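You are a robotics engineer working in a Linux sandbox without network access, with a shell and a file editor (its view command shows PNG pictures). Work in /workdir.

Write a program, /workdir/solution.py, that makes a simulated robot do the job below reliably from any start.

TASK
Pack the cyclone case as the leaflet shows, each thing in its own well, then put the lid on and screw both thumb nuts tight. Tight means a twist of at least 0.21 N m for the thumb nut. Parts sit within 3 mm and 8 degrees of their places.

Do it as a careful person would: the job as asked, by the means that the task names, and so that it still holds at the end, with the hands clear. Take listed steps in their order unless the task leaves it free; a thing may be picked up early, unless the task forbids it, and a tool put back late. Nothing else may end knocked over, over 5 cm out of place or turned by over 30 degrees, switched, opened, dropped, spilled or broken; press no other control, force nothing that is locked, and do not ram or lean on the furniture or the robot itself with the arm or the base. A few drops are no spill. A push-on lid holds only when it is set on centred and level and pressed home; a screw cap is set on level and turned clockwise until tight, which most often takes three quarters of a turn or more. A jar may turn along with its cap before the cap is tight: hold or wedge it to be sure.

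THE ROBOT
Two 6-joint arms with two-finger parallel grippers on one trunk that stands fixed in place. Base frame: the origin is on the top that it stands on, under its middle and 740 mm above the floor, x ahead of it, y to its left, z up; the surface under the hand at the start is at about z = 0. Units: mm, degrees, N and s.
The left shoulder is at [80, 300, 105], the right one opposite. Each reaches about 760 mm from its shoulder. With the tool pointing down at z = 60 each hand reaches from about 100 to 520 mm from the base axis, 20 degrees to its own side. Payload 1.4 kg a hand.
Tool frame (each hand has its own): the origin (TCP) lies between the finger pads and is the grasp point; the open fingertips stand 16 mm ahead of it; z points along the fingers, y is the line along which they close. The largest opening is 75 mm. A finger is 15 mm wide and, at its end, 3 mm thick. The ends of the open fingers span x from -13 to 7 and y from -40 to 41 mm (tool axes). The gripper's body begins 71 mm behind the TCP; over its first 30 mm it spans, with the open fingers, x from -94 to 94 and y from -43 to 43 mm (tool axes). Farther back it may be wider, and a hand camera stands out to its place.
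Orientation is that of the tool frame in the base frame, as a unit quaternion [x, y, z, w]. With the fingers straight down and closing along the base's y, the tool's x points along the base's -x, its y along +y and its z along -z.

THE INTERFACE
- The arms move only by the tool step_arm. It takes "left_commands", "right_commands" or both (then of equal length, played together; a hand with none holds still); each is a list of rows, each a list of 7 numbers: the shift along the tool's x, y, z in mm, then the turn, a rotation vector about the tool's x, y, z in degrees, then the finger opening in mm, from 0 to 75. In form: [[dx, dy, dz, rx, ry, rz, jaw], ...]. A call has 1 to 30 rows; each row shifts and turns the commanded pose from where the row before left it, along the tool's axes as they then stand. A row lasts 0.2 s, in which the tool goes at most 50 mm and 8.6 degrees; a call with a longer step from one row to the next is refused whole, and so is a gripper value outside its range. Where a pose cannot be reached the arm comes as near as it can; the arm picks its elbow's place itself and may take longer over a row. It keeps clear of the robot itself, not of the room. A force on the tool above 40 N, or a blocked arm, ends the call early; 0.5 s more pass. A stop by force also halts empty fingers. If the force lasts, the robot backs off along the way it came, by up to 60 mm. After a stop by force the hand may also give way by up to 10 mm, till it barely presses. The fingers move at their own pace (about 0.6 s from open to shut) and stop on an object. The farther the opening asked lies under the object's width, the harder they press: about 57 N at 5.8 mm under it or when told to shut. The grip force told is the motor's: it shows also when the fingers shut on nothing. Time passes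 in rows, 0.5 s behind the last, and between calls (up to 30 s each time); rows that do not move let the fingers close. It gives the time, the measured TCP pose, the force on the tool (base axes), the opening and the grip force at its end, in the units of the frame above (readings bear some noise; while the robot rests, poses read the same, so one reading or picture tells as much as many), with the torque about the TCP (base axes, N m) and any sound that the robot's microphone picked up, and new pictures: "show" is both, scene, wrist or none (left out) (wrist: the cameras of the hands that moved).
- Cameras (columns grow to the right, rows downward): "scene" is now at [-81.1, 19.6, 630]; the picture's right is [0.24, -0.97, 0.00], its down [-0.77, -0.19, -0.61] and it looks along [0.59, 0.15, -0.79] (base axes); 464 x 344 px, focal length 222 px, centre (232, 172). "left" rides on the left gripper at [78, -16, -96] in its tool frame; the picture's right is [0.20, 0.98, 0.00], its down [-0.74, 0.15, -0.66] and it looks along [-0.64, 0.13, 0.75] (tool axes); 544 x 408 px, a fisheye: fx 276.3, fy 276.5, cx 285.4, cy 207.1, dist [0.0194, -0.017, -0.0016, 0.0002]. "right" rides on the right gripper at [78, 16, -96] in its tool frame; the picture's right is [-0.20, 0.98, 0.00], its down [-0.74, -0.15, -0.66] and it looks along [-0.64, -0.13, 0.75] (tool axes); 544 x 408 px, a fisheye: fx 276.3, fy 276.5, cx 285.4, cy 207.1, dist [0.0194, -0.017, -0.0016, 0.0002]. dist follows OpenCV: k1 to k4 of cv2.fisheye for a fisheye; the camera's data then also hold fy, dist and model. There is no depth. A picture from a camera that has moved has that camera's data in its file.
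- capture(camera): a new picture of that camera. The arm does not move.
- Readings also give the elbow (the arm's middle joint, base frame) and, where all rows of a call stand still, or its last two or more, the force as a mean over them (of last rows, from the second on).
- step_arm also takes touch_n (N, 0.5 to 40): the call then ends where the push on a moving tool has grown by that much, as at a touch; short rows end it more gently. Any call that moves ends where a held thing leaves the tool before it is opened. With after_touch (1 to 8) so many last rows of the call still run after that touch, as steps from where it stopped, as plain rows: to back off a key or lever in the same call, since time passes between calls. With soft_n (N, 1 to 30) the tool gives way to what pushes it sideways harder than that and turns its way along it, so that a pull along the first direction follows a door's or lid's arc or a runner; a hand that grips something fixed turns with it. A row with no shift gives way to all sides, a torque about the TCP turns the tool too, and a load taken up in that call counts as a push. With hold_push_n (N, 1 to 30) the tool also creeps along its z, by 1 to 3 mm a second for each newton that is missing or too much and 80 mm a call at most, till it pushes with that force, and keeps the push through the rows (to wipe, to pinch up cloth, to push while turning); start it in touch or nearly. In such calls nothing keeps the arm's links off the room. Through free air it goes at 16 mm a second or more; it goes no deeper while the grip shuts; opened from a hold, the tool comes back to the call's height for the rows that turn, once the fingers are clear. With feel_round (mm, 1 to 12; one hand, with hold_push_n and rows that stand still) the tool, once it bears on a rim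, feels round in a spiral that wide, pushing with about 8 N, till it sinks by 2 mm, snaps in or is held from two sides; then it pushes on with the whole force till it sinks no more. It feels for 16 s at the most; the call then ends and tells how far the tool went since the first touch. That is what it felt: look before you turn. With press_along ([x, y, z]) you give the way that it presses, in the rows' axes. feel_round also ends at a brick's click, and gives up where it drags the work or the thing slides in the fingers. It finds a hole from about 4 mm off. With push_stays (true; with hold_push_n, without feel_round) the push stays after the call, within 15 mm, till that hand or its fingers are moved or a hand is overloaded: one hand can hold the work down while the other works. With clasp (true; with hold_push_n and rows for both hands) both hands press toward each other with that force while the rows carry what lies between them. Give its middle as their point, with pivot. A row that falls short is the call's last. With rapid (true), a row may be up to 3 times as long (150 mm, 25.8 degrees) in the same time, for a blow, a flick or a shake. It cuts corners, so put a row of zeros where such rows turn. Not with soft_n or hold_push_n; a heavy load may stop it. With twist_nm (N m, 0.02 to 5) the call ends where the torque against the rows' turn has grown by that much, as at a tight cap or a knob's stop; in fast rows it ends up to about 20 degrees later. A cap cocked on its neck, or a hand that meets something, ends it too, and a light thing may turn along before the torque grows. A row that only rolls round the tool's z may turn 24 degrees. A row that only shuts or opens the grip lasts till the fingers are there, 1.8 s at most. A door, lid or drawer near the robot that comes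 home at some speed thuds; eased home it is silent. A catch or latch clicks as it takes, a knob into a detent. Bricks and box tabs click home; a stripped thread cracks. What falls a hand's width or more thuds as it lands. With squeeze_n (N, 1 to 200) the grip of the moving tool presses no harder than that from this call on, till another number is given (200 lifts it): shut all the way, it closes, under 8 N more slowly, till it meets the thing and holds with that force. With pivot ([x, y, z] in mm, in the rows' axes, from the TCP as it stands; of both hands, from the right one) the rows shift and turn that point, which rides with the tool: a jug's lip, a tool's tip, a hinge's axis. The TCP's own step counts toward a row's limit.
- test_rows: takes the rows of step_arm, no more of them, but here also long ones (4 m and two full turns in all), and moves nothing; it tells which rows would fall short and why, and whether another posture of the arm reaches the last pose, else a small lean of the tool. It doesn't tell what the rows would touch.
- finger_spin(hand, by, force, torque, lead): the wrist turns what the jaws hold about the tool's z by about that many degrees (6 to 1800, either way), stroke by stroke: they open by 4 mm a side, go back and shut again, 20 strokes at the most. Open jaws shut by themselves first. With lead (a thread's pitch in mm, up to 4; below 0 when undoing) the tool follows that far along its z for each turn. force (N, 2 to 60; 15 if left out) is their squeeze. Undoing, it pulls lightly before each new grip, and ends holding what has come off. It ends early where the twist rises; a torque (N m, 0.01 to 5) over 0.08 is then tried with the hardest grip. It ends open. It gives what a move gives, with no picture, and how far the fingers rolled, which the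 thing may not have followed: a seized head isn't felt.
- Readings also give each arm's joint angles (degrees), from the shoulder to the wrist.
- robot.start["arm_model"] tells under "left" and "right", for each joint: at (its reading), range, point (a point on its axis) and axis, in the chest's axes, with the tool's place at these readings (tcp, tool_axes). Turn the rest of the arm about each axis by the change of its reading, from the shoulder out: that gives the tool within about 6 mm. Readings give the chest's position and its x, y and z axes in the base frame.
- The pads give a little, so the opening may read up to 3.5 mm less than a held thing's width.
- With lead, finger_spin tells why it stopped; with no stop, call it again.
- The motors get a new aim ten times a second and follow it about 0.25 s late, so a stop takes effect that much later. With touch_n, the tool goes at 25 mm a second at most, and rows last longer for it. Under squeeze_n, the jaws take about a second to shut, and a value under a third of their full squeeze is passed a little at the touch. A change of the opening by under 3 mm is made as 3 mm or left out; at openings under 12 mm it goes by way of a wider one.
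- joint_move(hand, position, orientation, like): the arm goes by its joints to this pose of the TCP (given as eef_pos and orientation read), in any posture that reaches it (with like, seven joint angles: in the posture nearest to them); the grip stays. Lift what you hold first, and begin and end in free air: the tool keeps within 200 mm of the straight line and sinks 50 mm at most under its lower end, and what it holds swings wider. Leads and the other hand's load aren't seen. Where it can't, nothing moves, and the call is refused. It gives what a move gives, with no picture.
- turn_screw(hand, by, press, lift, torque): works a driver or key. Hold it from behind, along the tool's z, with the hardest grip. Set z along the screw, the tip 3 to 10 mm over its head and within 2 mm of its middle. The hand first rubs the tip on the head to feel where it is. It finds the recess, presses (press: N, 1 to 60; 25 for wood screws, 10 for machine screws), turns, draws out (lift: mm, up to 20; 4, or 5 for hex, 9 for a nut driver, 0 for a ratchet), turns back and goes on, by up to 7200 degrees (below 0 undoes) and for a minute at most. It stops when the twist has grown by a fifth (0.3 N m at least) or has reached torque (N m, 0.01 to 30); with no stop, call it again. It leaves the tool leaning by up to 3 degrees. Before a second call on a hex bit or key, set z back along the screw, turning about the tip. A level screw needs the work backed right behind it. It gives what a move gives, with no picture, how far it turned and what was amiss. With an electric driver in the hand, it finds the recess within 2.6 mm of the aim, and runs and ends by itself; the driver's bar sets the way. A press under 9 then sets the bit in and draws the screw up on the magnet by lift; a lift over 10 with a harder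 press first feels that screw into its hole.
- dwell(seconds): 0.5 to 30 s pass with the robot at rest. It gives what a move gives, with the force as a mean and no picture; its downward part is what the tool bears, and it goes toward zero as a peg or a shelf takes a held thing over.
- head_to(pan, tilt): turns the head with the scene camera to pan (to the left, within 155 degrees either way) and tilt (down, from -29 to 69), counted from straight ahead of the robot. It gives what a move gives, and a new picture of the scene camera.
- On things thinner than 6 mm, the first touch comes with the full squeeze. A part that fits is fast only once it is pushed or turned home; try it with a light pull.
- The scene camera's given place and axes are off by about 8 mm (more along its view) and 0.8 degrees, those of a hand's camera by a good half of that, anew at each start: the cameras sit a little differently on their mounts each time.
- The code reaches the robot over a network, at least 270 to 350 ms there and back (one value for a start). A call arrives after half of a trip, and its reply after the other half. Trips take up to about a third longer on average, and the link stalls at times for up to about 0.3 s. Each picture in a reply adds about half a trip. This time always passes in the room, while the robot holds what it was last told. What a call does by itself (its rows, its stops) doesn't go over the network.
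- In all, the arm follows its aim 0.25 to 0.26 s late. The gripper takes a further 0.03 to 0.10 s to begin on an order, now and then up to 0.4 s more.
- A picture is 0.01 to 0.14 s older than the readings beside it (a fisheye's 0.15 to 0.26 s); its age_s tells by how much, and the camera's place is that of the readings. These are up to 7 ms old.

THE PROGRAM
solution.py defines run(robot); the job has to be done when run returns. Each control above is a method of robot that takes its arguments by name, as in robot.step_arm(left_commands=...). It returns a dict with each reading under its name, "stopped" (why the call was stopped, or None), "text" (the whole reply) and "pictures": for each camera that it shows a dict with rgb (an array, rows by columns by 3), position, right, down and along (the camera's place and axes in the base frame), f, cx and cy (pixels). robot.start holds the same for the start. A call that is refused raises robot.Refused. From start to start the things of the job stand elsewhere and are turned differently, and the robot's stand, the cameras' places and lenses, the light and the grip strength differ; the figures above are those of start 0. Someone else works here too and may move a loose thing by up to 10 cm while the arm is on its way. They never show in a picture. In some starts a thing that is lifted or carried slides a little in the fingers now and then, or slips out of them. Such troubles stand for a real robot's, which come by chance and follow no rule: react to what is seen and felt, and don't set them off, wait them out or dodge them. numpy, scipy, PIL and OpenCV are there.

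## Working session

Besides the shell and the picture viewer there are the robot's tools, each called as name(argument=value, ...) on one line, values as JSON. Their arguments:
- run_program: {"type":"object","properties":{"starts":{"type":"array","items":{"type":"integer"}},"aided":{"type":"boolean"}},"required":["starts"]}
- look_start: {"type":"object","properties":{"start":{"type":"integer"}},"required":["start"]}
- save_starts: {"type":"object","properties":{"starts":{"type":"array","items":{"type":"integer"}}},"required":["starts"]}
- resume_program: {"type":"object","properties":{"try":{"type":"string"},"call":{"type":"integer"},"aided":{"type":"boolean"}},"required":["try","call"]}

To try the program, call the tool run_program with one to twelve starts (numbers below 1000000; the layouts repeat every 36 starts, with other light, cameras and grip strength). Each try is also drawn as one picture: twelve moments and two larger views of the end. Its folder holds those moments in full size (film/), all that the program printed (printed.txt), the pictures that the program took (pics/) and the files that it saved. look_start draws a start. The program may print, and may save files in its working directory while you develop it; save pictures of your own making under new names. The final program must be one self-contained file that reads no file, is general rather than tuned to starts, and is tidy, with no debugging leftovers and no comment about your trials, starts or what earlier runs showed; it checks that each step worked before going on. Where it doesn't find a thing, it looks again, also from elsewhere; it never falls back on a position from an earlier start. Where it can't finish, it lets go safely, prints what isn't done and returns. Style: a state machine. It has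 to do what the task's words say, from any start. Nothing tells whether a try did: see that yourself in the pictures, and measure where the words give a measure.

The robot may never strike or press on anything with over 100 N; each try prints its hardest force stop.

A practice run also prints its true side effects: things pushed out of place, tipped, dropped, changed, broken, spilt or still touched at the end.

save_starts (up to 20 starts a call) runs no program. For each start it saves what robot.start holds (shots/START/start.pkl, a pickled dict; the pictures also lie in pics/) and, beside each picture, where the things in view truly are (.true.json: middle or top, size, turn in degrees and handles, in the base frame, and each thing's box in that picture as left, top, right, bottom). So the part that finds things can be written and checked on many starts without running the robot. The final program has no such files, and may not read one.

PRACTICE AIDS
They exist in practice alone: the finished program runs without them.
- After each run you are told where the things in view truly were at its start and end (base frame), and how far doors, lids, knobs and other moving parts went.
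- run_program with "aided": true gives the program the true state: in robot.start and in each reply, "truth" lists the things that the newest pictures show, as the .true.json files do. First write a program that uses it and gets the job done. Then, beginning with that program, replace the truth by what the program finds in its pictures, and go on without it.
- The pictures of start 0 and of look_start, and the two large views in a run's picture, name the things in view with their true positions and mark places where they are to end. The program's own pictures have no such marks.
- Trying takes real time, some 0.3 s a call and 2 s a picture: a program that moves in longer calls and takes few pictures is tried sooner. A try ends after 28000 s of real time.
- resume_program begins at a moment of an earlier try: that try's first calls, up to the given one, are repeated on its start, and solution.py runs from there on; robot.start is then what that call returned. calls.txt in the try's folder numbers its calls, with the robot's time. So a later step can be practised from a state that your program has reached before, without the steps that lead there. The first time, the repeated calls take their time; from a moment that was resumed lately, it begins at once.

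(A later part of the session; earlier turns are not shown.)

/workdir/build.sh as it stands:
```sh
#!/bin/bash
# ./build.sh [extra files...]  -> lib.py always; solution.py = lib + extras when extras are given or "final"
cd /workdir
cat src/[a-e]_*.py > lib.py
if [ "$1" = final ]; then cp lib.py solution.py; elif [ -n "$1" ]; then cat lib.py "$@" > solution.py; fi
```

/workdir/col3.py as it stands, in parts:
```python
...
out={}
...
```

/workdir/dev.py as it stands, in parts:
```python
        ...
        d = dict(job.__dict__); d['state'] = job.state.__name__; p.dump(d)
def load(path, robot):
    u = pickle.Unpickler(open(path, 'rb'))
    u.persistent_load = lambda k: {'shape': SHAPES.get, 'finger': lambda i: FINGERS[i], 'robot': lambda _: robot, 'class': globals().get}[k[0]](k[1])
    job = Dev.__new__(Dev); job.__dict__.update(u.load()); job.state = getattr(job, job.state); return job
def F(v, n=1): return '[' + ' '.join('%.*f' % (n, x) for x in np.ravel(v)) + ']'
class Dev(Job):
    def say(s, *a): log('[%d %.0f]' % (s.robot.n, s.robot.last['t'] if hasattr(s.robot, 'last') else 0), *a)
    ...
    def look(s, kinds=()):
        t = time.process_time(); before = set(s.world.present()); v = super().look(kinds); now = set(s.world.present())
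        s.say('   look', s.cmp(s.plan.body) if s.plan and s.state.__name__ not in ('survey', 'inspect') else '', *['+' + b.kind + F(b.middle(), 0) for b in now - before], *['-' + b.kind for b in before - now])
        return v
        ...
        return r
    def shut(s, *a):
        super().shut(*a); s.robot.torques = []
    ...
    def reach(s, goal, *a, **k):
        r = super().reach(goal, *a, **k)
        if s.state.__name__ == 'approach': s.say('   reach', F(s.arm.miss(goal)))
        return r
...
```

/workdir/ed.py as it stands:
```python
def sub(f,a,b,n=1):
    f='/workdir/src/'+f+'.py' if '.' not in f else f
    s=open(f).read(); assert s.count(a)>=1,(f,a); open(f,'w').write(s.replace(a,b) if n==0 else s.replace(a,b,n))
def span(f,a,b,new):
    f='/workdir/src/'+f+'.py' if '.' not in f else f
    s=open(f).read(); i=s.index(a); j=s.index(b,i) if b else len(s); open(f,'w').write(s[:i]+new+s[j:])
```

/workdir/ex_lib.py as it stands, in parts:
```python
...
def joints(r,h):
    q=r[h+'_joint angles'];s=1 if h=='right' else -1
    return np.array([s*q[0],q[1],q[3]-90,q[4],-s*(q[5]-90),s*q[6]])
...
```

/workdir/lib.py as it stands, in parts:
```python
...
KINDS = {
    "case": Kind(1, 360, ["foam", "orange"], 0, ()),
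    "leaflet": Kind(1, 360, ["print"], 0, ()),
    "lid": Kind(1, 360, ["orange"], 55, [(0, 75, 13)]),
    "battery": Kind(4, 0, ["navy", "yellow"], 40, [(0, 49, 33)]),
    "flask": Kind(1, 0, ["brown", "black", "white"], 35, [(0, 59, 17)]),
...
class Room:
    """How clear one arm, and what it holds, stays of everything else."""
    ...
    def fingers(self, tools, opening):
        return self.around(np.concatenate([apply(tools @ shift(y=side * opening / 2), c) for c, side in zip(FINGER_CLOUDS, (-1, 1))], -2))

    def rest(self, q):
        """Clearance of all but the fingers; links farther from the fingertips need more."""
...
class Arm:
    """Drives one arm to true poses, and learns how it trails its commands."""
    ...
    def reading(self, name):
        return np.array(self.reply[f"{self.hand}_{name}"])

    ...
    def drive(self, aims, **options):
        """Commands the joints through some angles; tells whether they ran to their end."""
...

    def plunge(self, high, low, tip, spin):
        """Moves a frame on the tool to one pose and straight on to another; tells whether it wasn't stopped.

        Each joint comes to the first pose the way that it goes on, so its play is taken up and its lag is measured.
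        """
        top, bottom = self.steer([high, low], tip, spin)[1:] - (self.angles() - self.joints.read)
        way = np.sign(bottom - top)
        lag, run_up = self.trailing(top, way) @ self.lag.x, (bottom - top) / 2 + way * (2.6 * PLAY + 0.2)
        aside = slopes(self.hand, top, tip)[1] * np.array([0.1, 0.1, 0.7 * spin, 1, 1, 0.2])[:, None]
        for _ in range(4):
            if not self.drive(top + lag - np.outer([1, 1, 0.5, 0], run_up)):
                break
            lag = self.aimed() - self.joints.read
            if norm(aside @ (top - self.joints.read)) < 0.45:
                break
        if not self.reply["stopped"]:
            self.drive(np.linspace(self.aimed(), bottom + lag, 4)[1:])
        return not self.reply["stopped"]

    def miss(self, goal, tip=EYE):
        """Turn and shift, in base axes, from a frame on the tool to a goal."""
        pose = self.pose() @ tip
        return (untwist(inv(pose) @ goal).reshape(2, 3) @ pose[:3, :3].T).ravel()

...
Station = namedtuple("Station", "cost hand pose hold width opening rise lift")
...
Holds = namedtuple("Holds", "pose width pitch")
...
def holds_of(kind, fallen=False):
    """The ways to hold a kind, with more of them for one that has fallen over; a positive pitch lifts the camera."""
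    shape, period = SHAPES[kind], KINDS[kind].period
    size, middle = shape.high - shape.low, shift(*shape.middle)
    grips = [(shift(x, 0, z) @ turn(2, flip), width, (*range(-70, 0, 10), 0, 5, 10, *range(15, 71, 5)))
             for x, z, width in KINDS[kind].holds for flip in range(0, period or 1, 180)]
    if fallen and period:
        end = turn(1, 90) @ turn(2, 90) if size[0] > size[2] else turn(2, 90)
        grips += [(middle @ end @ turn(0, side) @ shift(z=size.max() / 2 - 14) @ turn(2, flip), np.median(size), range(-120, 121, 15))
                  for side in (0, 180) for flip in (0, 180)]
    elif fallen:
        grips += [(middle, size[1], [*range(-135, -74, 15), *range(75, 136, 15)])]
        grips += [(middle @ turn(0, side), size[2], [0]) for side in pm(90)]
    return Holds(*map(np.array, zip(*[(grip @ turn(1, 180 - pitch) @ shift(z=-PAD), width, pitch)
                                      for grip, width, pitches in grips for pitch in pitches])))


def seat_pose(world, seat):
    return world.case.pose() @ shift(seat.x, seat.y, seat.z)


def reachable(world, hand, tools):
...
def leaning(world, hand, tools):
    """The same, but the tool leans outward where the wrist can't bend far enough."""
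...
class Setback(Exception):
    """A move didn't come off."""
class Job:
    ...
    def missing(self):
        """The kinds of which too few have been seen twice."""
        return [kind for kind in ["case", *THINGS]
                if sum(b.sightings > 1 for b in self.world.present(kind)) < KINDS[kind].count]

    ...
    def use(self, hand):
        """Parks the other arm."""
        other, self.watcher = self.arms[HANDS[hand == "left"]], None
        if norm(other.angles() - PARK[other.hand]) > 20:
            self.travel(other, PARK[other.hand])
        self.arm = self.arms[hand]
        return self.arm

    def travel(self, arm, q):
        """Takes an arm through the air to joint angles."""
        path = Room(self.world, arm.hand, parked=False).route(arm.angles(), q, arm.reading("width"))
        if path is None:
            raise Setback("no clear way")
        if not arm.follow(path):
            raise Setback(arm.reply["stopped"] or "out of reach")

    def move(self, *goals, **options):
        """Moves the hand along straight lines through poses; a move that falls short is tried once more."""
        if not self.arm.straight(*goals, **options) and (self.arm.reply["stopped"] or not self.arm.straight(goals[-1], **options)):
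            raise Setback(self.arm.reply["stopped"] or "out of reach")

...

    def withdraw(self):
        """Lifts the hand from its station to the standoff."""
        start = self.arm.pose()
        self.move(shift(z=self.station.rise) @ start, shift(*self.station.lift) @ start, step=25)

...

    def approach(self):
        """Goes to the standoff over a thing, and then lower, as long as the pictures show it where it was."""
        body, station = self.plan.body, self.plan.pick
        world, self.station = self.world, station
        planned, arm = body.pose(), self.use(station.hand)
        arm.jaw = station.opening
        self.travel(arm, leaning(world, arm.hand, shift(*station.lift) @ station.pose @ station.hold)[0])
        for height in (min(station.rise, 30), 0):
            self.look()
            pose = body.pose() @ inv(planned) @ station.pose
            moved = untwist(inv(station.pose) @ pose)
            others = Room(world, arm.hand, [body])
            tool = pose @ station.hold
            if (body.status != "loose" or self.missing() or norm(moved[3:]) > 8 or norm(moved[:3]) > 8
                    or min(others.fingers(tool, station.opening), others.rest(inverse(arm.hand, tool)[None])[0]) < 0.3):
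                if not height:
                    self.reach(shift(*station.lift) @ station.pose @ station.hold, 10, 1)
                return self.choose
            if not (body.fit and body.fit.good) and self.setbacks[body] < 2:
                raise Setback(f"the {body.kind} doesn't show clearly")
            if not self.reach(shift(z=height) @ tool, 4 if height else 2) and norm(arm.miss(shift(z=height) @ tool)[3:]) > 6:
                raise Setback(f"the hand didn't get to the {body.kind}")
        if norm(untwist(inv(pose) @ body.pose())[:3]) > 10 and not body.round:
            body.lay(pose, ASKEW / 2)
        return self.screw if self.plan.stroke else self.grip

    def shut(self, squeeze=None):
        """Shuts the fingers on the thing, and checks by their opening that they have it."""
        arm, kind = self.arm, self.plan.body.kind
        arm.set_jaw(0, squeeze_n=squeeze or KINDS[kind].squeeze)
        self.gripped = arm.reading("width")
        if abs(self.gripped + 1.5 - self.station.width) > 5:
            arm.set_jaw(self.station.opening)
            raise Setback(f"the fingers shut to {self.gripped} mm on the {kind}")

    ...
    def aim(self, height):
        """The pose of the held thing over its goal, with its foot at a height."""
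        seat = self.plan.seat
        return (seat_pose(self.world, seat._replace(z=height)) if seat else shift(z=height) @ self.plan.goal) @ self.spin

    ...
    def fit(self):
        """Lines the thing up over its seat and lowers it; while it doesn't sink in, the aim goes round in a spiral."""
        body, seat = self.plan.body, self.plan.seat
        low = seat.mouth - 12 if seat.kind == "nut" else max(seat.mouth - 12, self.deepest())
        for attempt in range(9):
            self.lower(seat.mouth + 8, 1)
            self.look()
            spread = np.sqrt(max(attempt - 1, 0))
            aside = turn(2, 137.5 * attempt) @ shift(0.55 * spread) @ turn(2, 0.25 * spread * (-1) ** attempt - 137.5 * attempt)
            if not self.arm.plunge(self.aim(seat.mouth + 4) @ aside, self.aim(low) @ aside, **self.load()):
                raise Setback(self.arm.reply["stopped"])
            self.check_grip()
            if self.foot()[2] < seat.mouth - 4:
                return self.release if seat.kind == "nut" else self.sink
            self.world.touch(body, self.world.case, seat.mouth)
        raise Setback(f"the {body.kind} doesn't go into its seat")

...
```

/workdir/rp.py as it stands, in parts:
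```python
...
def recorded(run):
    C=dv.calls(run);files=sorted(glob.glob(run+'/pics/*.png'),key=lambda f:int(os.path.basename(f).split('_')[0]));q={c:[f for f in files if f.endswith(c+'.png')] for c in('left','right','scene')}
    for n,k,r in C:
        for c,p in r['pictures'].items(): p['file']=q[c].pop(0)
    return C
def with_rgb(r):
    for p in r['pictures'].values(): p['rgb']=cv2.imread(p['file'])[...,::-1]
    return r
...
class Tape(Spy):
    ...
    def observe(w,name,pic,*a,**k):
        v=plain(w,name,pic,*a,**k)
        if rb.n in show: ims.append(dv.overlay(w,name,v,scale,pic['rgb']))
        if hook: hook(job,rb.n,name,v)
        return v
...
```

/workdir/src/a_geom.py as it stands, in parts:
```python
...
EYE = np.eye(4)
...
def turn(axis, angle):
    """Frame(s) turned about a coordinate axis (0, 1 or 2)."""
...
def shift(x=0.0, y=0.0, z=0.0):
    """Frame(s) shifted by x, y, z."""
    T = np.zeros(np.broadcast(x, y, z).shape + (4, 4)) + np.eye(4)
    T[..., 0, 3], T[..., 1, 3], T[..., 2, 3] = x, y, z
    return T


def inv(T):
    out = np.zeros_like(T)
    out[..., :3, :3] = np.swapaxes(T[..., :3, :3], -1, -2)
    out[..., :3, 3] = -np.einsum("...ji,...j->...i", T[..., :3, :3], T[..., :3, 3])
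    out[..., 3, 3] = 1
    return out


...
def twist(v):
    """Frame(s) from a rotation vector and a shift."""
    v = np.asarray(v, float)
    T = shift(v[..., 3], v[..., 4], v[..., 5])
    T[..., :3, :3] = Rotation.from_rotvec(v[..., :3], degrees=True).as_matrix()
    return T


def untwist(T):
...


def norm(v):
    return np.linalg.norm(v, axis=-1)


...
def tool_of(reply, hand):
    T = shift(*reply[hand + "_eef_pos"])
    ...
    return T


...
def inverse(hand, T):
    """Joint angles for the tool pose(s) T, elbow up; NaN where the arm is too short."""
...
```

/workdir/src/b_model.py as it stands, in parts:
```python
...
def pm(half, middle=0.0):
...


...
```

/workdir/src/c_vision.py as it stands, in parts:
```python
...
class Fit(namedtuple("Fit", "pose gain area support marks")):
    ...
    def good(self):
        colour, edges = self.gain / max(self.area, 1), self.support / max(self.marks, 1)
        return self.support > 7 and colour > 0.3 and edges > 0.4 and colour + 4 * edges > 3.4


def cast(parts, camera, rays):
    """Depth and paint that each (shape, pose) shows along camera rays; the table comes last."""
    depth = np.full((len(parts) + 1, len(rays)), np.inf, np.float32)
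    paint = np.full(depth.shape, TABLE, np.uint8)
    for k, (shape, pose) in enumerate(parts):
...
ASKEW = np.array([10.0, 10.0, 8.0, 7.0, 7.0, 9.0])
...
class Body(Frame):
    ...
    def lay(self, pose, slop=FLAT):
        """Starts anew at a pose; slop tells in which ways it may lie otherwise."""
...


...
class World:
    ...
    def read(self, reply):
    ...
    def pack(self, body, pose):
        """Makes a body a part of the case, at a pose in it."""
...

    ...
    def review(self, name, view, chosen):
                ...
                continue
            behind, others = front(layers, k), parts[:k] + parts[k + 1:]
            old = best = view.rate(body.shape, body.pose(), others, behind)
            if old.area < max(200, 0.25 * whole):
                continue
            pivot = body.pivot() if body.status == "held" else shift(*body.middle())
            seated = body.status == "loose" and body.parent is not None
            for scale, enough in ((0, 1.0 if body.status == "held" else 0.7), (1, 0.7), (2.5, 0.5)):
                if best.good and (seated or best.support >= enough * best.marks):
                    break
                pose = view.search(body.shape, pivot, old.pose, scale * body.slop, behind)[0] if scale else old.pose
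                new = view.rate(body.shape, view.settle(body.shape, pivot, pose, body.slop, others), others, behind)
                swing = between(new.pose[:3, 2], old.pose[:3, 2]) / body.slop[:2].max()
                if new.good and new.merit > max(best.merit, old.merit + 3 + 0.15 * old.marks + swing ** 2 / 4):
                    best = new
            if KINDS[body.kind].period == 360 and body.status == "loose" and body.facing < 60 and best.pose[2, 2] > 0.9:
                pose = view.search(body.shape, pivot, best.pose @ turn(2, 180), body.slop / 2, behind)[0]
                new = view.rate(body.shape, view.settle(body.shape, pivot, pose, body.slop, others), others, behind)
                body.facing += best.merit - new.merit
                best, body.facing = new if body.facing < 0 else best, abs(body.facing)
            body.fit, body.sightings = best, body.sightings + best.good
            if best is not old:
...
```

```bash
cd /workdir && cat > e1.py <<'E'
from ed import *
span('d_plan','    if fallen and period:','    return Holds(*map','''    if fallen:
        along = [0] if period else [z for z in (-14, 0, 14) if z == 0 or size[2] > 50]
        width = KINDS[kind].holds[0][2] if period else size[1]
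        grips += [(middle @ shift(z=z), width, [*range(-135, -74, 15), *range(75, 136, 15)]) for z in along]
    if fallen and period:
        end = turn(1, 90) @ turn(2, 90) if size[0] > size[2] else turn(2, 90)
        grips += [(middle @ end @ turn(0, side) @ shift(z=size.max() / 2 - 14) @ turn(2, flip), np.median(size), range(-120, 121, 15))
                  for side in (0, 180) for flip in (0, 180)]
    elif fallen:
        grips += [(middle @ turn(0, side), size[2], [0]) for side in pm(90)]
''')
sub('d_plan','''        along = [0] if period else [z for z in (-14, 0, 14) if z == 0 or size[2] > 50]
        width = KINDS[kind].holds[0][2] if period else size[1]
        grips += [(middle @ shift(z=z), width, [*range(-135, -74, 15), *range(75, 136, 15)]) for z in along]
''','''        grips += [(middle @ shift(z=z), size[1], [*range(-135, -74, 15), *range(75, 136, 15)])
                  for z in ((-17, 0) if size[2] > 50 else (2,))]
''')
E
python e1.py && ./build.sh && (timeout 500 python tfall.py 0 45 > v/f0.txt 2>&1 &  timeout 500 python tfall.py 45 90 > v/f1.txt 2>&1; wait); cat v/f0.txt v/f1.txt | grep -c . ; cat v/f0.txt v/f1.txt | grep "FAIL\|LOOP" | cut -c1-170
```

```text
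90
0 58 0s tin at [680. 222.  12.] gap 30 up [ 0. -1.  0.]: FAIL
3 5 0s battery at [ 145. -292.   16.] gap 0 up [-1.  0.  0.]: FAIL
5 31 1s candle at [450. -43.  15.] gap 0 up [-1.  0.  0.]: FAIL
14 130 0s candle at [736. 143.  15.] gap 23 up [-1.  0.  0.]: FAIL
15 8 0s candle at [752. 305.  15.] gap 30 up [-1.  0.  0.]: FAIL
18 7 1s tube at [690. 244.  12.] gap 0 up [-1.  0.  0.]: FAIL
23 10 0s candle at [521.  73.  15.] gap 0 up [-1.  0.  0.]: FAIL
37 130 0s candle at [833. 182.  15.] gap 30 up [-1.  0.  0.]: FAIL
48 13 0s tube at [568. 120.  12.] gap 0 up [-1.  0.  0.]: FAIL
```

```bash
cd /workdir
cat col2.py col3.py; cat src/b_colours.py | cut -c1-150; ls runs/025_start3/pics | wc -l; df -h /workdir | tail -1
```

```text
"""python col2.py RUN...: colour samples from checkpoints that follow a picture -> col_RUN.pkl"""
exec(open('rp.py').read().split("if __name__")[0])
for r in sys.argv[1:]:
    run=glob.glob('runs/'+r+'*')[0];C=recorded(run);S={};seen=set()
    base=int(open(run+'/base.txt').read()) if os.path.exists(run+'/base.txt') else 0
    for ck in sorted(glob.glob(run+'/ck_*')):
        n=int(os.path.basename(ck)[3:7])
        if n in seen or n<=base or n-base>=len(C) or not C[n-base][2]['pictures'] or (r=='018' and n>416): continue
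        seen.add(n);job=load(ck,None);w=job.world
        for seat,b in job.packed.items(): w.pack(b,shift(seat.x,seat.y,seat.z))
        for name,p in with_rgb(C[n-base][2])['pictures'].items():
            if name=='scene': continue
            L=w.lens[name];v=View(L,p,w.camera[name])
            bodies,_,layers=w.render(name);depth,paint=front(layers);own=layers[0].argmin(0)
            code=(own*32+paint).reshape(L.rows,L.columns).astype(np.uint16)
            ok=(cv2.morphologyEx(code,cv2.MORPH_GRADIENT,np.array([[0,1,0],[1,1,1],[0,1,0]],np.uint8))==0).ravel()&L.inside(L.cells,6)&(depth<600)
            col=np.log(v.rgb.reshape(-1,3)[L.index(L.cells)[0]]/L.white+.08)
            for o in np.unique(own):
                if o>=len(bodies): continue
                m=ok&(own==o)
                for q in np.unique(paint[m]):
                    if q<UNKNOWN: S.setdefault((list(PAINT)[q],bodies[o].kind+('+' if bodies[o].kind=='case' and len(job.packed)>6 else '')),[]).append(RANDOM.permutation(col[m&(paint==q)])[:80])
            del p['rgb']
    pickle.dump(S,open('col_%s.pkl'%r,'wb'))
from dv import *
import sys
S={}
for f in ['colours.pkl']+sorted(glob.glob('col_*.pkl')):
    for k,v in pickle.load(open(f,'rb')).items(): S.setdefault(k,[]).extend(v)
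def fit(c):
    mu=np.median(c,0);cov=np.full((3,3),.05)+np.eye(3)*.01;e=.2
    for _ in range(30):
        x=c-mu;p=(1-e)*np.exp(-.5*np.sum(x@np.linalg.inv(cov)*x,1))/np.sqrt(np.linalg.det(cov)*(2*np.pi)**3);r=p/(p+e*.47)
        mu=r@c/r.sum();x=c-mu;cov=(x.T*r)@x/r.sum()+1e-4*np.eye(3);e=max(1-r.mean(),.02)
    return mu,cov,e
B=np.array([[1,1,1],[1,-1,0],[0,-1,1.]]);B[0]/=3
out={}
for p in PAINT:
    ks=[k for k in S if k[0]==p and sum(map(len,S[k]))>100]
    for k in ks:
        c=np.vstack(S[k]);mu,cov,e=fit(c)
        if p in sys.argv[2:]: print('%-8s %-9s %5d'%(*k,len(c)),B@mu,np.sqrt(np.diag(B@cov@B.T)),'%.2f'%e)
    out[p]=fit(np.vstack([RANDOM.permutation(np.vstack(S[k]))[:800 if k[1][-1]=='+' else 1500] for k in ks]))
if sys.argv[1]=='w':
  with open('src/b_colours.py','w') as f:
    f.write('# ---------------------------------------------------------------- colours\n# A colour is log(rgb / rgb of the table + 0.08).  Each paint has a mean, the lower triangle of the\n# root of its covariance, and a share of stray pixels such as print and glints.\n\nTABLE_RGB = (110, 125, 115)\nCOLOURS = {\n')
    for p,(mu,cov,e) in out.items():
        cov=cov*1.3+np.eye(3)*.015**2+np.full((3,3),.1**2)
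        l=np.linalg.cholesky(cov)[np.tril_indices(3)]
        e={'table':1.0,'print':.6,'foam':.1}.get(p,min(max(e,.03),.3))
        f.write('    "%s": ((%s), (%s), %.2f),\n'%(p,', '.join('%.2f'%x for x in mu),', '.join('%.3f'%x for x in l),e))
    f.write('}\n\n\n')
# ---------------------------------------------------------------- colours
# A colour is log(rgb / rgb of the table + 0.08).  Each paint has a mean, the lower triangle of the
# root of its covariance, and a share of stray pixels such as print and glints.

TABLE_RGB = (110, 125, 115)
COLOURS = {
    "table": ((-0.20, -0.24, -0.25), (0.333, 0.360, 0.056, 0.374, 0.058, 0.034), 1.00),
    "foam": ((-0.72, -0.84, -0.76), (0.303, 0.305, 0.040, 0.314, 0.038, 0.040), 0.10),
    "well": ((-1.62, -1.91, -1.94), (0.408, 0.276, 0.280, 0.228, 0.401, 0.078), 0.06),
    "orange": ((0.03, -0.78, -1.44), (0.377, 0.343, 0.084, 0.251, 0.251, 0.125), 0.04),
    "steel": ((-0.40, -0.58, -0.58), (0.384, 0.384, 0.092, 0.382, 0.112, 0.056), 0.03),
    "black": ((-1.17, -1.33, -1.30), (0.241, 0.233, 0.084, 0.249, 0.090, 0.049), 0.15),
    "yellow": ((0.06, -0.29, -1.52), (0.439, 0.429, 0.052, 0.305, 0.088, 0.160), 0.03),
    "navy": ((-1.62, -1.63, -1.39), (0.451, 0.441, 0.101, 0.468, 0.191, 0.122), 0.04),
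    "white": ((0.16, 0.01, 0.01), (0.370, 0.374, 0.048, 0.378, 0.050, 0.041), 0.03),
    "wax": ((0.15, -0.03, -0.09), (0.382, 0.393, 0.043, 0.404, 0.042, 0.034), 0.03),
    "green": ((-1.06, -0.61, -0.88), (0.342, 0.342, 0.116, 0.358, 0.087, 0.041), 0.03),
    "gold": ((-0.22, -0.54, -0.98), (0.338, 0.349, 0.083, 0.370, 0.115, 0.059), 0.03),
    "red": ((-0.12, -0.86, -0.92), (0.312, 0.392, 0.388, 0.406, 0.438, 0.065), 0.03),
    "teal": ((-1.18, -0.32, -0.25), (0.273, 0.266, 0.157, 0.274, 0.167, 0.032), 0.03),
    "brown": ((-0.66, -1.18, -1.40), (0.338, 0.316, 0.105, 0.309, 0.206, 0.082), 0.03),
    "pink": ((0.14, -0.19, -0.25), (0.262, 0.261, 0.037, 0.266, 0.036, 0.034), 0.03),
    "blue": ((-0.88, -0.56, -0.02), (0.222, 0.221, 0.072, 0.228, 0.096, 0.042), 0.30),
    "finger": ((-0.83, -0.97, -0.95), (0.278, 0.285, 0.054, 0.307, 0.057, 0.043), 0.04),
    "print": ((0.30, 0.14, 0.15), (0.327, 0.336, 0.038, 0.348, 0.036, 0.033), 0.60),
}


404
/dev/vda        252G  9.4G   72G  12% /
```

```bash
cd /workdir && cat > e1.py <<'E'
from ed import *
sub('dev.py',"'class': globals().get}","'class': lambda n: OldStation if n == 'Station' else globals().get(n)}")
sub('dev.py',"def load(path, robot):","""class OldStation(Station):
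    def __new__(c, *a): return Station(*a) if len(a) == 8 else Station(*a[:4], a[4] - 20, *a[4:])
def load(path, robot):""")
E
python e1.py; cp src/b_colours.py old/b_colours_ctx7.py; time (python col2.py 025_start3 025_start6 025_start9 025_start5 & python col2.py 025_start7 025_start10 025_start4 025_start8; wait); python col3.py n navy brown steel white black blue well wax finger| cut -c1-120
```

```text
well     case      30827 [-1.77  0.1   0.04] [0.34 0.05 0.05] 0.35
well     case+     11507 [-1.92  0.32 -0.05] [0.3  0.28 0.13] 0.02
steel    case      16685 [-0.71  0.2  -0.01] [0.27 0.06 0.05] 0.02
steel    battery   22741 [-0.5   0.21 -0.01] [0.36 0.05 0.05] 0.02
steel    torch      1407 [-0.33  0.03 -0.01] [0.31 0.05 0.03] 0.02
steel    radio       432 [-1.24  0.12 -0.03] [0.43 0.08 0.05] 0.02
steel    case+     11509 [-0.59  0.22 -0.03] [0.22 0.06 0.04] 0.06
black    torch     28748 [-1.31  0.12  0.03] [0.27 0.05 0.04] 0.06
black    nut       24654 [-1.38  0.13  0.01] [0.22 0.06 0.04] 0.02
black    flask      1240 [-1.25 -0.16 -0.38] [0.34 0.37 0.12] 0.37
black    lid        4571 [-1.31  0.3  -0.02] [0.19 0.15 0.08] 0.06
black    case+      6537 [-1.43  0.17  0.01] [0.27 0.06 0.05] 0.09
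navy     battery   20011 [-1.26  0.    0.29] [0.4  0.1  0.13] 0.03
navy     case       1616 [-1.58 -0.02  0.32] [0.23 0.08 0.12] 0.05
navy     case+      2277 [-1.97  0.03  0.16] [0.26 0.07 0.14] 0.03
white    flask      5343 [-0.    0.15  0.  ] [0.36 0.05 0.03] 0.02
white    bandage    3807 [-0.08  0.15  0.01] [0.37 0.03 0.03] 0.02
white    tube       3526 [0.08 0.15 0.  ] [0.3  0.05 0.03] 0.02
white    lid        5891 [ 0.21  0.17 -0.03] [0.23 0.02 0.02] 0.02
white    case       1601 [0.01 0.14 0.01] [0.26 0.03 0.02] 0.02
white    case+      6561 [0.09 0.14 0.  ] [0.31 0.03 0.03] 0.02
wax      candle    51388 [-0.05  0.19 -0.07] [0.31 0.05 0.03] 0.02
wax      radio       291 [-0.06  0.14 -0.1 ] [0.18 0.02 0.02] 0.09
wax      case+      5104 [-0.    0.18 -0.06] [0.39 0.04 0.03] 0.03
brown    matchbox   7332 [-1.13  0.47 -0.18] [0.27 0.04 0.04] 0.02
brown    flask      4017 [-1.13  0.57 -0.27] [0.25 0.1  0.12] 0.02
brown    case+      2337 [-1.11  0.59 -0.3 ] [0.2  0.1  0.14] 0.03
brown    case        516 [-1.18  0.61 -0.32] [0.14 0.09 0.13] 0.06
blue     matchbox  27132 [-0.53 -0.27  0.45] [0.14 0.12 0.12] 0.20
blue     case+       666 [-0.5  -0.32  0.54] [0.16 0.05 0.03] 0.28
finger   finger    131520 [-0.93  0.13  0.01] [0.21 0.04 0.04] 0.03
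real	0m29.766s
user	0m43.232s
sys	0m3.103s
```

```bash
cd /workdir && cat > tgood.py <<'E'
"""python tgood.py RUN...: replays every approach's first look; lists how the fits fare."""
import sys
args=sys.argv[1:];exec(open('rp.py').read())
def log(*a): pass
for r in args:
    run='runs/'+r;out=[];n=0
    for f in sorted(glob.glob(run+'/ck_*_approach.pkl'))[:26]:
        first=int(os.path.basename(f)[3:7]);C=recorded(run)
        calls=[k for k in range(first+1,min(first+9,len(C))) if C[k][2]['pictures']][:2]
        job=load(f,None);w=job.world;b=job.plan.body
        for seat,o in job.packed.items(): w.pack(o,shift(seat.x,seat.y,seat.z))
        for k in range(first+1,calls[0]+1):
            w.read(C[k][2])
        name,p=next(iter(with_rgb(C[k][2])['pictures'].items()));w.observe(name,p);f=b.fit;n+=1
        if not f or not f.good or f.gain/f.area+4*f.support/f.marks<4.0: out.append('%d %s %s'%(k,b.kind,'%.1f %.0f/%d%s'%(f.gain/f.area,f.support,f.marks,'' if f.good else ' BAD') if f else 'unseen'))
    print(r,n,' | '.join(out),flush=True)
E
(python tgood.py 025_start3 025_start6 025_start9 025_start5 & python tgood.py 025_start7 025_start10 025_start4 025_start8; wait) | cut -c1-260; python col3.py w; ./build.sh; echo; (python tgood.py 025_start3 025_start6 025_start9 025_start5 & python tgood.py 025_start7 025_start10 025_start4 025_start8; wait) | cut -c1-260; diff old/b_colours_ctx7.py src/b_colours.py | grep '^>' | cut -c1-110
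```

```text
025_start7 22 
025_start3 26 146 flask 1.5 39/71
025_start10 26 464 tin 1.4 57/109
025_start6 26 199 flask 3.6 3/3 BAD | 222 flask 3.5 6/6 BAD
025_start4 12 40 battery 0.5 76/88 | 59 battery 0.4 50/89 BAD | 87 battery 0.4 60/90 BAD | 109 battery 0.5 58/90 BAD
025_start9 7 
025_start5 16 145 flask 0.8 45/67 | 151 flask 0.2 34/62 BAD | 156 flask 0.5 34/55 BAD | 161 flask 0.5 37/56 BAD
025_start8 26 30 battery 1.0 58/82

025_start7 22 
025_start3 26 109 battery 0.8 67/88
025_start10 26 
025_start4 12 40 battery 0.3 76/89 | 59 battery 0.1 47/89 BAD | 87 battery 0.2 54/90 BAD | 109 battery 0.2 58/90 BAD
025_start6 26 29 battery 0.9 68/92 | 199 flask 3.6 3/3 BAD | 222 flask 3.6 6/6 BAD | 466 matchbox 1.1 33/51 | 474 matchbox 1.4 32/53
025_start9 7 41 battery 1.5 53/90
025_start5 16 145 flask 1.0 47/67 | 151 flask 0.3 34/62 BAD | 156 flask 0.5 35/55 BAD | 161 flask 0.6 39/56 BAD
025_start8 26 30 battery 0.9 58/84 | 179 battery 0.8 68/88
>     "foam": ((-0.81, -0.92, -0.86), (0.262, 0.265, 0.038, 0.278, 0.032, 0.036), 0.10),
>     "well": ((-1.65, -1.94, -1.98), (0.428, 0.256, 0.274, 0.188, 0.392, 0.079), 0.03),
>     "orange": ((0.02, -0.81, -1.51), (0.327, 0.303, 0.068, 0.232, 0.213, 0.130), 0.03),
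>     "steel": ((-0.47, -0.62, -0.64), (0.426, 0.443, 0.108, 0.450, 0.121, 0.053), 0.03),
>     "black": ((-1.23, -1.39, -1.38), (0.272, 0.251, 0.109, 0.260, 0.135, 0.053), 0.27),
>     "yellow": ((0.01, -0.33, -1.59), (0.446, 0.447, 0.047, 0.317, 0.065, 0.177), 0.03),
>     "navy": ((-1.66, -1.65, -1.37), (0.396, 0.399, 0.100, 0.437, 0.209, 0.109), 0.07),
>     "white": ((0.15, -0.00, 0.00), (0.375, 0.383, 0.046, 0.391, 0.051, 0.041), 0.03),
>     "wax": ((0.11, -0.08, -0.15), (0.378, 0.398, 0.054, 0.416, 0.053, 0.039), 0.03),
>     "green": ((-1.13, -0.65, -0.93), (0.334, 0.319, 0.120, 0.339, 0.089, 0.040), 0.06),
>     "gold": ((-0.30, -0.61, -1.07), (0.308, 0.322, 0.102, 0.352, 0.141, 0.060), 0.03),
>     "red": ((-0.06, -0.83, -0.91), (0.319, 0.409, 0.414, 0.422, 0.471, 0.061), 0.04),
>     "teal": ((-1.25, -0.34, -0.27), (0.250, 0.221, 0.160, 0.226, 0.172, 0.032), 0.06),
>     "brown": ((-0.68, -1.22, -1.47), (0.276, 0.261, 0.115, 0.249, 0.227, 0.080), 0.03),
>     "pink": ((0.07, -0.25, -0.31), (0.270, 0.270, 0.038, 0.275, 0.037, 0.034), 0.03),
>     "blue": ((-0.89, -0.59, -0.10), (0.191, 0.163, 0.089, 0.144, 0.159, 0.065), 0.27),
>     "finger": ((-0.85, -0.98, -0.97), (0.249, 0.250, 0.049, 0.271, 0.051, 0.042), 0.03),
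>     "print": ((0.28, 0.12, 0.13), (0.310, 0.316, 0.038, 0.327, 0.034, 0.031), 0.60),
```

```bash
cd /workdir && cp old/b_colours_ctx7.py src/b_colours.py && cat > e1.py <<'E'
from ed import *
sub('c_vision','''colour + 4 * edges > 3.4
''','''colour + 4 * edges > 3.4

    @property
    def fair(self):
        """Shiny things mirror the table, so clear edges may make up for their colour."""
        return self.good or self.support > max(20, 0.5 * self.marks) and self.gain > -0.2 * self.area
''')
sub('c_vision','if best.good and (seated or','if best.fair and (seated or')
sub('c_vision','if new.good and new.merit >','if new.fair and new.merit >')
sub('e_job','''            if not (body.fit and body.fit.good) and self.setbacks[body] < 2:''','''            in_view = body.fit and body.fit.marks > 20
            if (not body.fit.fair if in_view else not height) and self.setbacks[body] < 2:''')
E
python e1.py; ./build.sh; awk '/^\[19[0-9] |^\[2[0-4][0-9] /' runs/025_start6/log.txt | cut -c1-150 | head -40; awk '/^\[12[2-9] |^\[1[34][0-9] /' runs/025_start7/log.txt | cut -c1-150 | head -20
```

```text
[190 448]    look tube held fit 3.3 68/75 err [-0.3 -0.3 0.2] tilt 0/0
[192 450]    lower 45 foot [-0.2 0.7 44.6] tilt 0.1 F [3 -3 1]
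[193 452]    lower 28 foot [-0.6 -0.3 27.0] tilt 0.3 F [4 -4 2]
[193 452] fit > sink  cpu 0
[194 453]    lower 13 foot [0.5 0.6 14.1] tilt 0.1 F [7 -6 2]
[194 453] sink > release  cpu 0
[197 457]    look tube loose fit 3.8 28/31 err [0.5 0.1 0.1] tilt 1/0
[197 457] release > choose  cpu 0
[197 457] choose > approach flask left cost 36 lean 65 open 39 at [746 246 33] -> (107, 71) cpu 0
[199 465]    look flask loose fit 3.6 3/3 err [0.3 0.7 -0.8] tilt 0/0
[199 465] SETBACK approach Setback("the flask doesn't show clearly")
[199 465] approach > recover  cpu 0
[202 469]    look flask loose fit 3.4 11/12 err [0.3 0.7 -0.8] tilt 0/0
[202 469] recover > choose  cpu 0
[202 469] choose > approach flask left cost 45 lean 65 open 39 at [746 246 33] -> (107, 71) cpu 0
[204 473]    look flask loose fit 3.1 13/14 err [0.3 0.7 -0.8] tilt 0/0
[205 475]    reach [-0.2 -0.6 0.0 1.2 0.5 3.6]
[206 476]    look flask loose fit 0.5 80/112 err [0.3 0.7 -0.8] tilt 0/0
[206 476] SETBACK approach Setback("the flask doesn't show clearly")
[206 476] approach > recover  cpu 0
[210 482]    look flask loose fit 1.6 56/68 err [0.2 0.7 -0.8] tilt 0/0
[210 482] recover > choose  cpu 0
[210 482] choose > approach flask left cost 48 lean 65 open 39 at [746 246 33] -> (107, 71) cpu 0
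[212 486]    look flask loose fit 2.8 16/17 err [0.2 0.7 -0.8] tilt 0/0
[213 488]    reach [0.0 -0.2 -0.2 0.7 -0.9 0.1]
[214 489]    look flask loose fit 0.7 81/110 err [0.2 0.7 -0.8] tilt 0/0
[216 492]    reach [-0.1 -0.8 -0.0 0.7 0.3 7.1]
[216 492] SETBACK approach Setback("the hand didn't get to the flask")
[216 492] approach > recover  cpu 0
[220 498]    look flask loose fit 2.3 54/66 err [0.2 0.7 -0.8] tilt 0/0
[220 498] recover > choose  cpu 0
[220 498] choose > approach flask left cost 58 lean 65 open 39 at [746 246 33] -> (107, 71) cpu 0
[222 502]    look flask loose fit 3.5 6/6 err [0.2 0.7 -0.8] tilt 0/0
[223 504]    reach [0.1 0.1 -0.1 0.1 -1.2 -4.6]
[224 505]    look flask loose fit 0.9 88/112 err [0.2 0.7 -0.8] tilt 0/0
[226 508]    reach [0.0 -0.6 0.2 0.2 0.7 6.6]
[226 508] SETBACK approach Setback("the hand didn't get to the flask")
[226 508] approach > recover  cpu 0
[230 514]    look flask loose fit 2.7 30/41 err [0.2 0.7 -0.8] tilt 0/0
[230 514] recover > choose  cpu 0
[122 274]    lower 13 foot [0.5 0.3 15.6] tilt 0.2 F [2 -2 1]
[122 274] sink > release  cpu 0
[125 278]    look flask loose fit 3.4 32/36 err [-0.3 0.5 -0.4] tilt 1/0
[125 278] release > choose  cpu 0
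[125 278] choose > approach tube left cost 13 lean 35 open 46 at [641 225 33] -> (63, 71) cpu 0
[127 284]    look tube loose fit 2.0 48/58 err [-0.3 0.1 -0.4] tilt 0/0
[128 286]    reach [0.1 0.9 -0.1 -3.5 0.8 -1.3]
[129 287]    look tube loose fit 2.5 64/86 err [-0.2 -0.1 -0.4] tilt 0/0
[131 289]    reach [-0.2 -0.8 0.1 3.2 0.9 6.1]
[131 289] SETBACK approach Setback("the hand didn't get to the tube")
[131 289] approach > recover  cpu 0
[135 294]    look tube loose fit 2.3 58/74 err [-0.2 -0.1 -0.4] tilt 0/0
[135 294] recover > choose  cpu 0
[135 294] choose > approach tube left cost 20 lean 35 open 46 at [640 225 33] -> (63, 71) cpu 0
[137 298]    look tube loose fit 2.2 49/59 err [-0.2 -0.2 -0.4] tilt 0/0
[138 300]    reach [-0.3 0.1 -0.1 1.5 -1.6 2.6]
[139 301]    look tube loose fit 2.4 58/77 err [-0.0 -0.1 -0.4] tilt 0/0
[141 304]    reach [-0.1 -0.9 0.1 0.8 0.2 2.9]
[141 304] approach > grip  cpu 0
[142 306] grip > lift 23.4 cpu 0
```

```bash
cd /workdir && cat > e1.py <<'E'
from ed import *
sub('d_move','def plunge(self, high, low, tip, spin):','def plunge(self, high, low, tolerance, tip=EYE, spin=1.0):')
sub('d_move','(top - self.joints.read)) < 0.45:','(top - self.joints.read)) < tolerance:')
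sub('e_job','''            if not self.arm.plunge(self.aim(seat.mouth + 4) @ aside, self.aim(low) @ aside, **self.load()):
                raise Setback(self.arm.reply["stopped"])
''','''            self.plunge(self.aim(seat.mouth + 4) @ aside, self.aim(low) @ aside, 0.45, **self.load())
''')
sub('e_job','''    def withdraw(self):''','''    def plunge(self, *way, **options):
        if not self.arm.plunge(*way, **options):
            raise Setback(self.arm.reply["stopped"])

    def withdraw(self):''')
span('e_job','    def approach(self)','    def shut(self','''    def sight(self, planned, closely):
        """Looks at the thing to pick; gives the tool's pose for its grip, or None if things lie otherwise than planned."""
        body, station = self.plan.body, self.station
        self.look()
        pose = body.pose() @ inv(planned) @ station.pose
        moved, tool, others = untwist(inv(station.pose) @ pose), pose @ station.hold, Room(self.world, station.hand, [body])
        if (body.status != "loose" or self.missing() or norm(moved[3:]) > 8 or norm(moved[:3]) > 8
                or min(others.fingers(tool, station.opening), others.rest(inverse(station.hand, tool)[None])[0]) < 0.3):
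            return None
        if (not body.fit.fair if body.fit and body.fit.marks > 20 else closely) and self.setbacks[body] < 2:
            raise Setback(f"the {body.kind} doesn't show clearly")
        return tool

    def approach(self):
        """Goes to the standoff over a thing, and then lower, as long as the pictures show it where it was."""
        body, station = self.plan.body, self.plan.pick
        self.station, planned, arm = station, body.pose(), self.use(station.hand)
        standoff, above = shift(*station.lift) @ station.pose @ station.hold, shift(z=min(station.rise, 30))
        arm.jaw = station.opening
        self.travel(arm, leaning(self.world, arm.hand, standoff)[0])
        tool = self.sight(planned, False)
        if tool is None:
            return self.choose
        self.move(above @ tool)
        tool = self.sight(planned, True)
        if tool is None:
            self.move(standoff)
            return self.choose
        self.plunge(above @ tool, tool, 1.2)
        if norm(arm.miss(tool)[3:]) > 4 and not self.reach(tool, 4):
            raise Setback(f"the hand didn't get to the {body.kind}")
        pose = tool @ inv(station.hold)
        if norm(untwist(inv(pose) @ body.pose())[:3]) > 10 and not body.round:
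            body.lay(pose, ASKEW / 2)
        return self.screw if self.plan.stroke else self.grip

''')
sub('dev.py','''    def shut(s, *a):''','''    def plunge(s, high, low, *a, **k):
        arm = s.arm; drive = arm.drive; tip = k.get('tip', EYE); trace = []
        def spy(aims, **o):
            r = drive(aims, **o); trace.append(arm.miss(high, tip)); return r
        arm.drive = spy
        try: super().plunge(high, low, *a, **k)
        finally: del arm.drive
        s.say('   plunge', s.state.__name__, s.plan.body.kind, *[F(t[2:]) for t in trace[:-1]], '->', F(arm.miss(low, tip)[2:]), 'F', F(arm.reading('contact_force'), 0))
    def shut(s, *a):''')
E
python e1.py; ls runs/025_start10/ck_01[6-9]*; grep -n "choose > approach" runs/025_start10/log.txt | cut -c1-130 | sed -n 7,24p
```

```text
runs/025_start10/ck_0161_release.pkl
runs/025_start10/ck_0164_approach.pkl
runs/025_start10/ck_0164_choose.pkl
runs/025_start10/ck_0172_carry.pkl
runs/025_start10/ck_0174_fit.pkl
141:[146 332] choose > approach flask left cost 26 lean 50 open 39 at [709 234 32] -> (107, 71) cpu 0
160:[164 360] choose > approach radio left cost 5 lean 0 open 50 at [175 56 32] -> (-58, 21) cpu 4
231:[244 538] choose > approach radio left cost 17 lean 0 open 50 at [123 -98 32] -> (-58, 21) cpu 3
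278:[294 651] choose > approach torch left cost 18 lean 0 open 39 at [204 85 15] -> (56, 21) cpu 2
288:[301 669] choose > approach torch left cost 16 lean 0 open 47 at [157 136 14] -> (56, 21) cpu 2
302:[316 698] choose > approach torch left cost 16 lean 0 open 47 at [161 40 15] -> (56, 21) cpu 2
316:[331 728] choose > approach torch left cost 16 lean 0 open 47 at [159 43 15] -> (56, 21) cpu 2
330:[346 758] choose > approach torch left cost 16 lean 0 open 47 at [160 37 15] -> (56, 21) cpu 2
344:[361 784] choose > approach torch left cost 16 lean 0 open 47 at [161 41 15] -> (56, 21) cpu 2
363:[381 828] choose > approach radio left cost 26 lean 0 open 50 at [121 -100 32] -> (-58, 21) cpu 1
405:[428 935] choose > approach radio left cost 26 lean 0 open 50 at [122 -99 32] -> (-58, 21) cpu 1
438:[462 1001] choose > approach tin left cost 5 lean 0 open 46 at [230 -86 30] -> (56.0, -25) cpu 2
441:[464 1008] choose > approach tin left cost 13 lean 25 open 65 at [610 252 30] -> (56.0, -25) cpu 3
461:[484 1044] choose > approach tin left cost 16 lean 0 open 32 at [268 -35 30] -> (-56.0, -25) cpu 2
481:[502 1077] choose > approach candle left cost 5 lean 0 open 52 at [349 296 28] -> (-107, -71) cpu 3
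500:[520 1114] choose > approach candle left cost 8 lean 25 open 52 at [509 40 28] -> (-13, -71) cpu 2
535:[558 1182] choose > approach candle left cost 16 lean 45 open 52 at [677 358 28] -> (-60, -71) cpu 0
558:[580 1216] choose > approach bandage left cost 5 lean 0 open 58 at [322 -72 26] -> (102, -71) cpu 1
```

```bash
cd /workdir && cat > x8.py <<'E'
RESUME=('025_start10',164,'choose')
STOP_AT=lambda j: j.robot.n>290 or len(j.packed)>=10
E
./build.sh spy.py dev.py x8.py && python -c "
import solution"
```

```text
(no output)
```

resume_program(try="025_start10", call=164, aided=true)

```text
start 10: the program ran to its end; ended at 528 s after 89 calls; force stops 0; side effects: none; picture: runs/026_start10/film.png
truly, at the start (base frame, mm): cyclone case middle [403.0, 120.0, 51.0], turned -135.0 degrees; large battery middle [265.0, -136.0, 31.0], turned -128.0 degrees; large battery middle [184.0, -26.0, 31.0], turned -130.0 degrees; large battery middle [265.0, 18.0, 31.0], turned -135.0 degrees; large battery middle [382.0, -88.0, 31.0], turned 43.0 degrees; tablet tube middle [237.0, 178.0, 33.0], turned -32.0 degrees; antiseptic flask middle [708.0, 226.0, 33.0], turned 43.0 degrees; pocket radio middle [173.0, 53.0, 31.0], turned -45.0 degrees; pocket torch middle [202.0, 81.0, 15.0], turned -45.0 degrees; flat sardine tin middle [610.0, 245.0, 30.0], turned 120.0 degrees; flat sardine tin middle [265.0, -39.0, 30.0], turned -135.0 degrees; storm candle middle [507.0, 33.0, 29.0], turned -60.0 degrees; storm candle middle [678.0, 350.0, 29.0], turned -137.0 degrees; storm candle middle [349.0, 290.0, 29.0], turned -141.0 degrees; storm matchbox middle [244.0, -18.0, 27.0], turned -135.0 degrees; bandage roll middle [318.0, -77.0, 27.0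], turned 52.0 degrees
truly, at the end (base frame, mm): cyclone case middle [403.0, 120.0, 51.0], turned -135.0 degrees; large battery middle [501.0, 118.0, 43.0], turned -56.0 degrees; large battery middle [439.0, 56.0, 43.0], turned -161.0 degrees; large battery middle [533.0, 150.0, 43.0], turned -10.0 degrees; large battery middle [470.0, 87.0, 43.0], turned 127.0 degrees; tablet tube middle [408.0, 25.0, 45.0], turned 170.0 degrees; antiseptic flask middle [378.0, -6.0, 45.0], turned 84.0 degrees; pocket radio middle [459.0, 147.0, 43.0], turned -135.0 degrees; pocket torch middle [378.0, 65.0, 41.0], turned -135.0 degrees; flat sardine tin middle [346.0, 98.0, 42.0], turned -135.0 degrees; flat sardine tin middle [425.0, 178.0, 42.0], turned -135.0 degrees; storm candle middle [507.0, 33.0, 29.0], turned -60.0 degrees; storm candle middle [349.0, 290.0, 29.0], turned -141.0 degrees; storm matchbox middle [244.0, -18.0, 27.0], turned -135.0 degrees; bandage roll middle [318.0, -77.0, 27.0], turned 52.0 degrees; orange lid middle [564.0, 506.0, 44.0], turned 21.0 degrees
packed 10 tight dict_values([]) setbacks 1 calls 253
```

```bash
cd /workdir && grep "plunge\|SETBACK\|choose >" runs/026_start10/log.txt | cut -c1-200 | head -50
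```

```text
[164 360] choose > approach radio left cost 5 lean 0 open 50 at [175 56 32] -> (-58, 21) cpu 5
[170 376]    plunge approach radio [-0.2 -0.6 0.6 0.5] -> [-0.2 1.2 -0.8 -0.4] F [0 -0 1]
[179 393]    plunge fit radio [0.1 -0.0 0.0 0.3] -> [-0.2 -0.7 -0.7 -0.6] F [-0 -1 0]
[183 398] choose > approach torch left cost 9 lean 0 open 39 at [204 85 15] -> (56, 21) cpu 2
[188 411] choose > approach torch left cost 7 lean 0 open 47 at [157 135 15] -> (56, 21) cpu 1
[194 421]    plunge approach torch [0.1 -0.2 -0.4 0.1] -> [-0.2 0.2 0.0 0.0] F [2 0 2]
[206 443]    plunge fit torch [-0.2 -0.2 -0.5 1.0] [0.0 0.5 -0.5 0.4] [0.3 -1.0 -1.0 -0.3] [-0.1 0.9 1.7 0.0] -> [-0.3 0.4 -0.1 -2.2] F [1 -2 4]
[210 449] choose > approach tin left cost 14 lean 25 open 65 at [610 251 30] -> (56.0, -25) cpu 3
[218 467]    plunge approach tin [0.0 2.4 0.4 2.9] [-0.2 -0.5 -1.1 -2.0] [0.1 -0.4 -1.1 -0.1] -> [-0.2 -0.4 -1.5 1.5] F [10 -2 2]
[227 484]    plunge fit tin [-0.2 -0.2 -0.2 0.7] -> [-0.1 0.4 0.5 0.7] F [2 1 1]
[231 489] choose > approach tin left cost 19 lean 0 open 32 at [268 -35 30] -> (-56.0, -25) cpu 3
[237 502]    plunge approach tin [0.3 -0.2 0.2 -0.3] -> [0.3 0.1 0.5 -0.2] F [2 -2 3]
[249 522]    plunge fit tin [-0.0 -0.3 0.5 -1.4] [0.3 0.2 1.2 0.7] [-0.1 0.3 -0.2 1.4] [0.0 1.3 -0.2 2.4] -> [0.0 -0.4 0.1 -1.4] F [3 -0 1]
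[253 528] choose > approach candle left cost 5 lean 0 open 52 at [349 295 28] -> (-107, -71) cpu 3
```

```bash
cd /workdir && cat > t.py <<'E'
import sys
exec(open('rp.py').read().split("if __name__")[0])
run='runs/026_start10';C=dv.calls(run);base=164
for first,last in((199,206),(242,249),(212,218)):
    h='left';T=None
    for n in range(first,last+1):
        name,k,r=C[n-base]
        rows=np.array(k.get(h+'_commands',np.zeros((0,7))))
        if T is None: T=tool_of(r,h);print('---');continue
        for row in rows: T=T@twist(np.r_[row[3:6],row[:3]])
        q=inverse(h,tool_of(r,h));print(n,len(rows),'read',F(q,2),'cmd-read',F(inverse(h,T)-q,2),'t',r['t'])
E
python t.py; ls -la --time-style=full-iso runs/026_start10/log.txt runs/026_start10/base.txt | cut -c30-
```

```text
---
200 3 read [-41.61 26.49 -6.45 69.39 -2.04 91.71] cmd-read [0.00 -0.27 0.00 -0.50 -0.33 0.19] t 433.7
201 1 read [-41.58 26.52 -6.51 69.43 -2.04 91.89] cmd-read [-0.03 -0.30 0.06 -0.54 -0.33 0.01] t 434.7
202 4 read [-41.61 26.60 -5.47 68.31 -1.78 91.81] cmd-read [-0.03 0.14 -0.17 -0.38 -0.66 -0.74] t 436.9
203 4 read [-41.54 26.59 -5.64 68.65 -2.09 92.04] cmd-read [-0.13 0.13 -0.20 -0.49 -0.43 -0.77] t 438.4
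204 4 read [-41.54 26.51 -5.62 68.51 -1.68 92.29] cmd-read [-0.22 0.22 -0.31 -0.43 -0.65 -1.14] t 440.1
205 4 read [-41.81 26.74 -5.96 68.70 -2.14 91.66] cmd-read [-0.04 0.14 -0.15 -0.47 -0.40 -0.86] t 441.8
206 3 read [-41.62 27.07 -4.42 67.04 -2.04 91.71] cmd-read [-0.04 0.05 0.52 -1.30 -0.30 -0.64] t 443.2
---
243 3 read [-12.43 30.33 -18.54 78.09 -1.75 -58.74] cmd-read [-0.26 0.28 -0.53 0.06 0.06 -0.85] t 513.0
244 1 read [-12.41 30.39 -18.61 78.20 -1.81 -58.82] cmd-read [-0.27 0.22 -0.46 -0.04 0.12 -0.76] t 514.0
245 4 read [-12.65 30.37 -18.14 77.75 -1.40 -58.95] cmd-read [-0.32 0.33 -0.15 -0.29 0.73 0.16] t 516.4
246 4 read [-12.63 30.81 -18.25 77.80 -1.67 -58.67] cmd-read [-0.28 0.12 -0.03 -0.32 0.97 -0.06] t 518.0
247 4 read [-12.49 30.94 -18.29 77.93 -1.55 -58.89] cmd-read [-0.40 -0.21 0.12 -0.45 1.14 -0.08] t 519.6
248 4 read [-12.66 30.46 -17.40 77.30 -1.25 -58.96] cmd-read [-0.33 -0.08 -0.59 -0.00 0.96 0.04] t 521.1
249 3 read [-12.57 31.05 -15.56 74.97 -1.32 -58.87] cmd-read [-0.33 -0.44 0.33 -0.77 0.91 0.05] t 522.5
---
213 4 read [-8.65 50.46 -45.15 60.28 -0.97 52.92] cmd-read [-0.03 0.02 0.19 -0.01 -0.09 0.63] t 459.1
214 1 read [-8.61 50.50 -45.01 60.24 -1.05 52.95] cmd-read [-0.07 -0.02 0.05 0.03 -0.01 0.60] t 460.1
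215 4 read [-8.73 49.38 -43.48 59.57 -0.99 52.90] cmd-read [0.03 -1.45 -0.10 -0.29 0.13 -0.09] t 462.0
216 4 read [-8.49 49.37 -44.38 59.62 -1.12 52.80] cmd-read [-0.11 -1.56 0.54 -0.71 0.19 0.03] t 463.7
217 4 read [-8.51 49.38 -43.98 59.34 -1.15 53.14] cmd-read [-0.26 -1.58 0.62 -0.71 0.39 -0.19] t 465.3
218 3 read [-8.62 48.62 -35.44 51.57 -0.79 52.85] cmd-read [-0.27 -1.02 -0.83 0.69 0.18 -0.16] t 466.7
 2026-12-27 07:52:58.556301153 +0000 runs/026_start10/base.txt
 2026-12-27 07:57:41.165678809 +0000 runs/026_start10/log.txt
```

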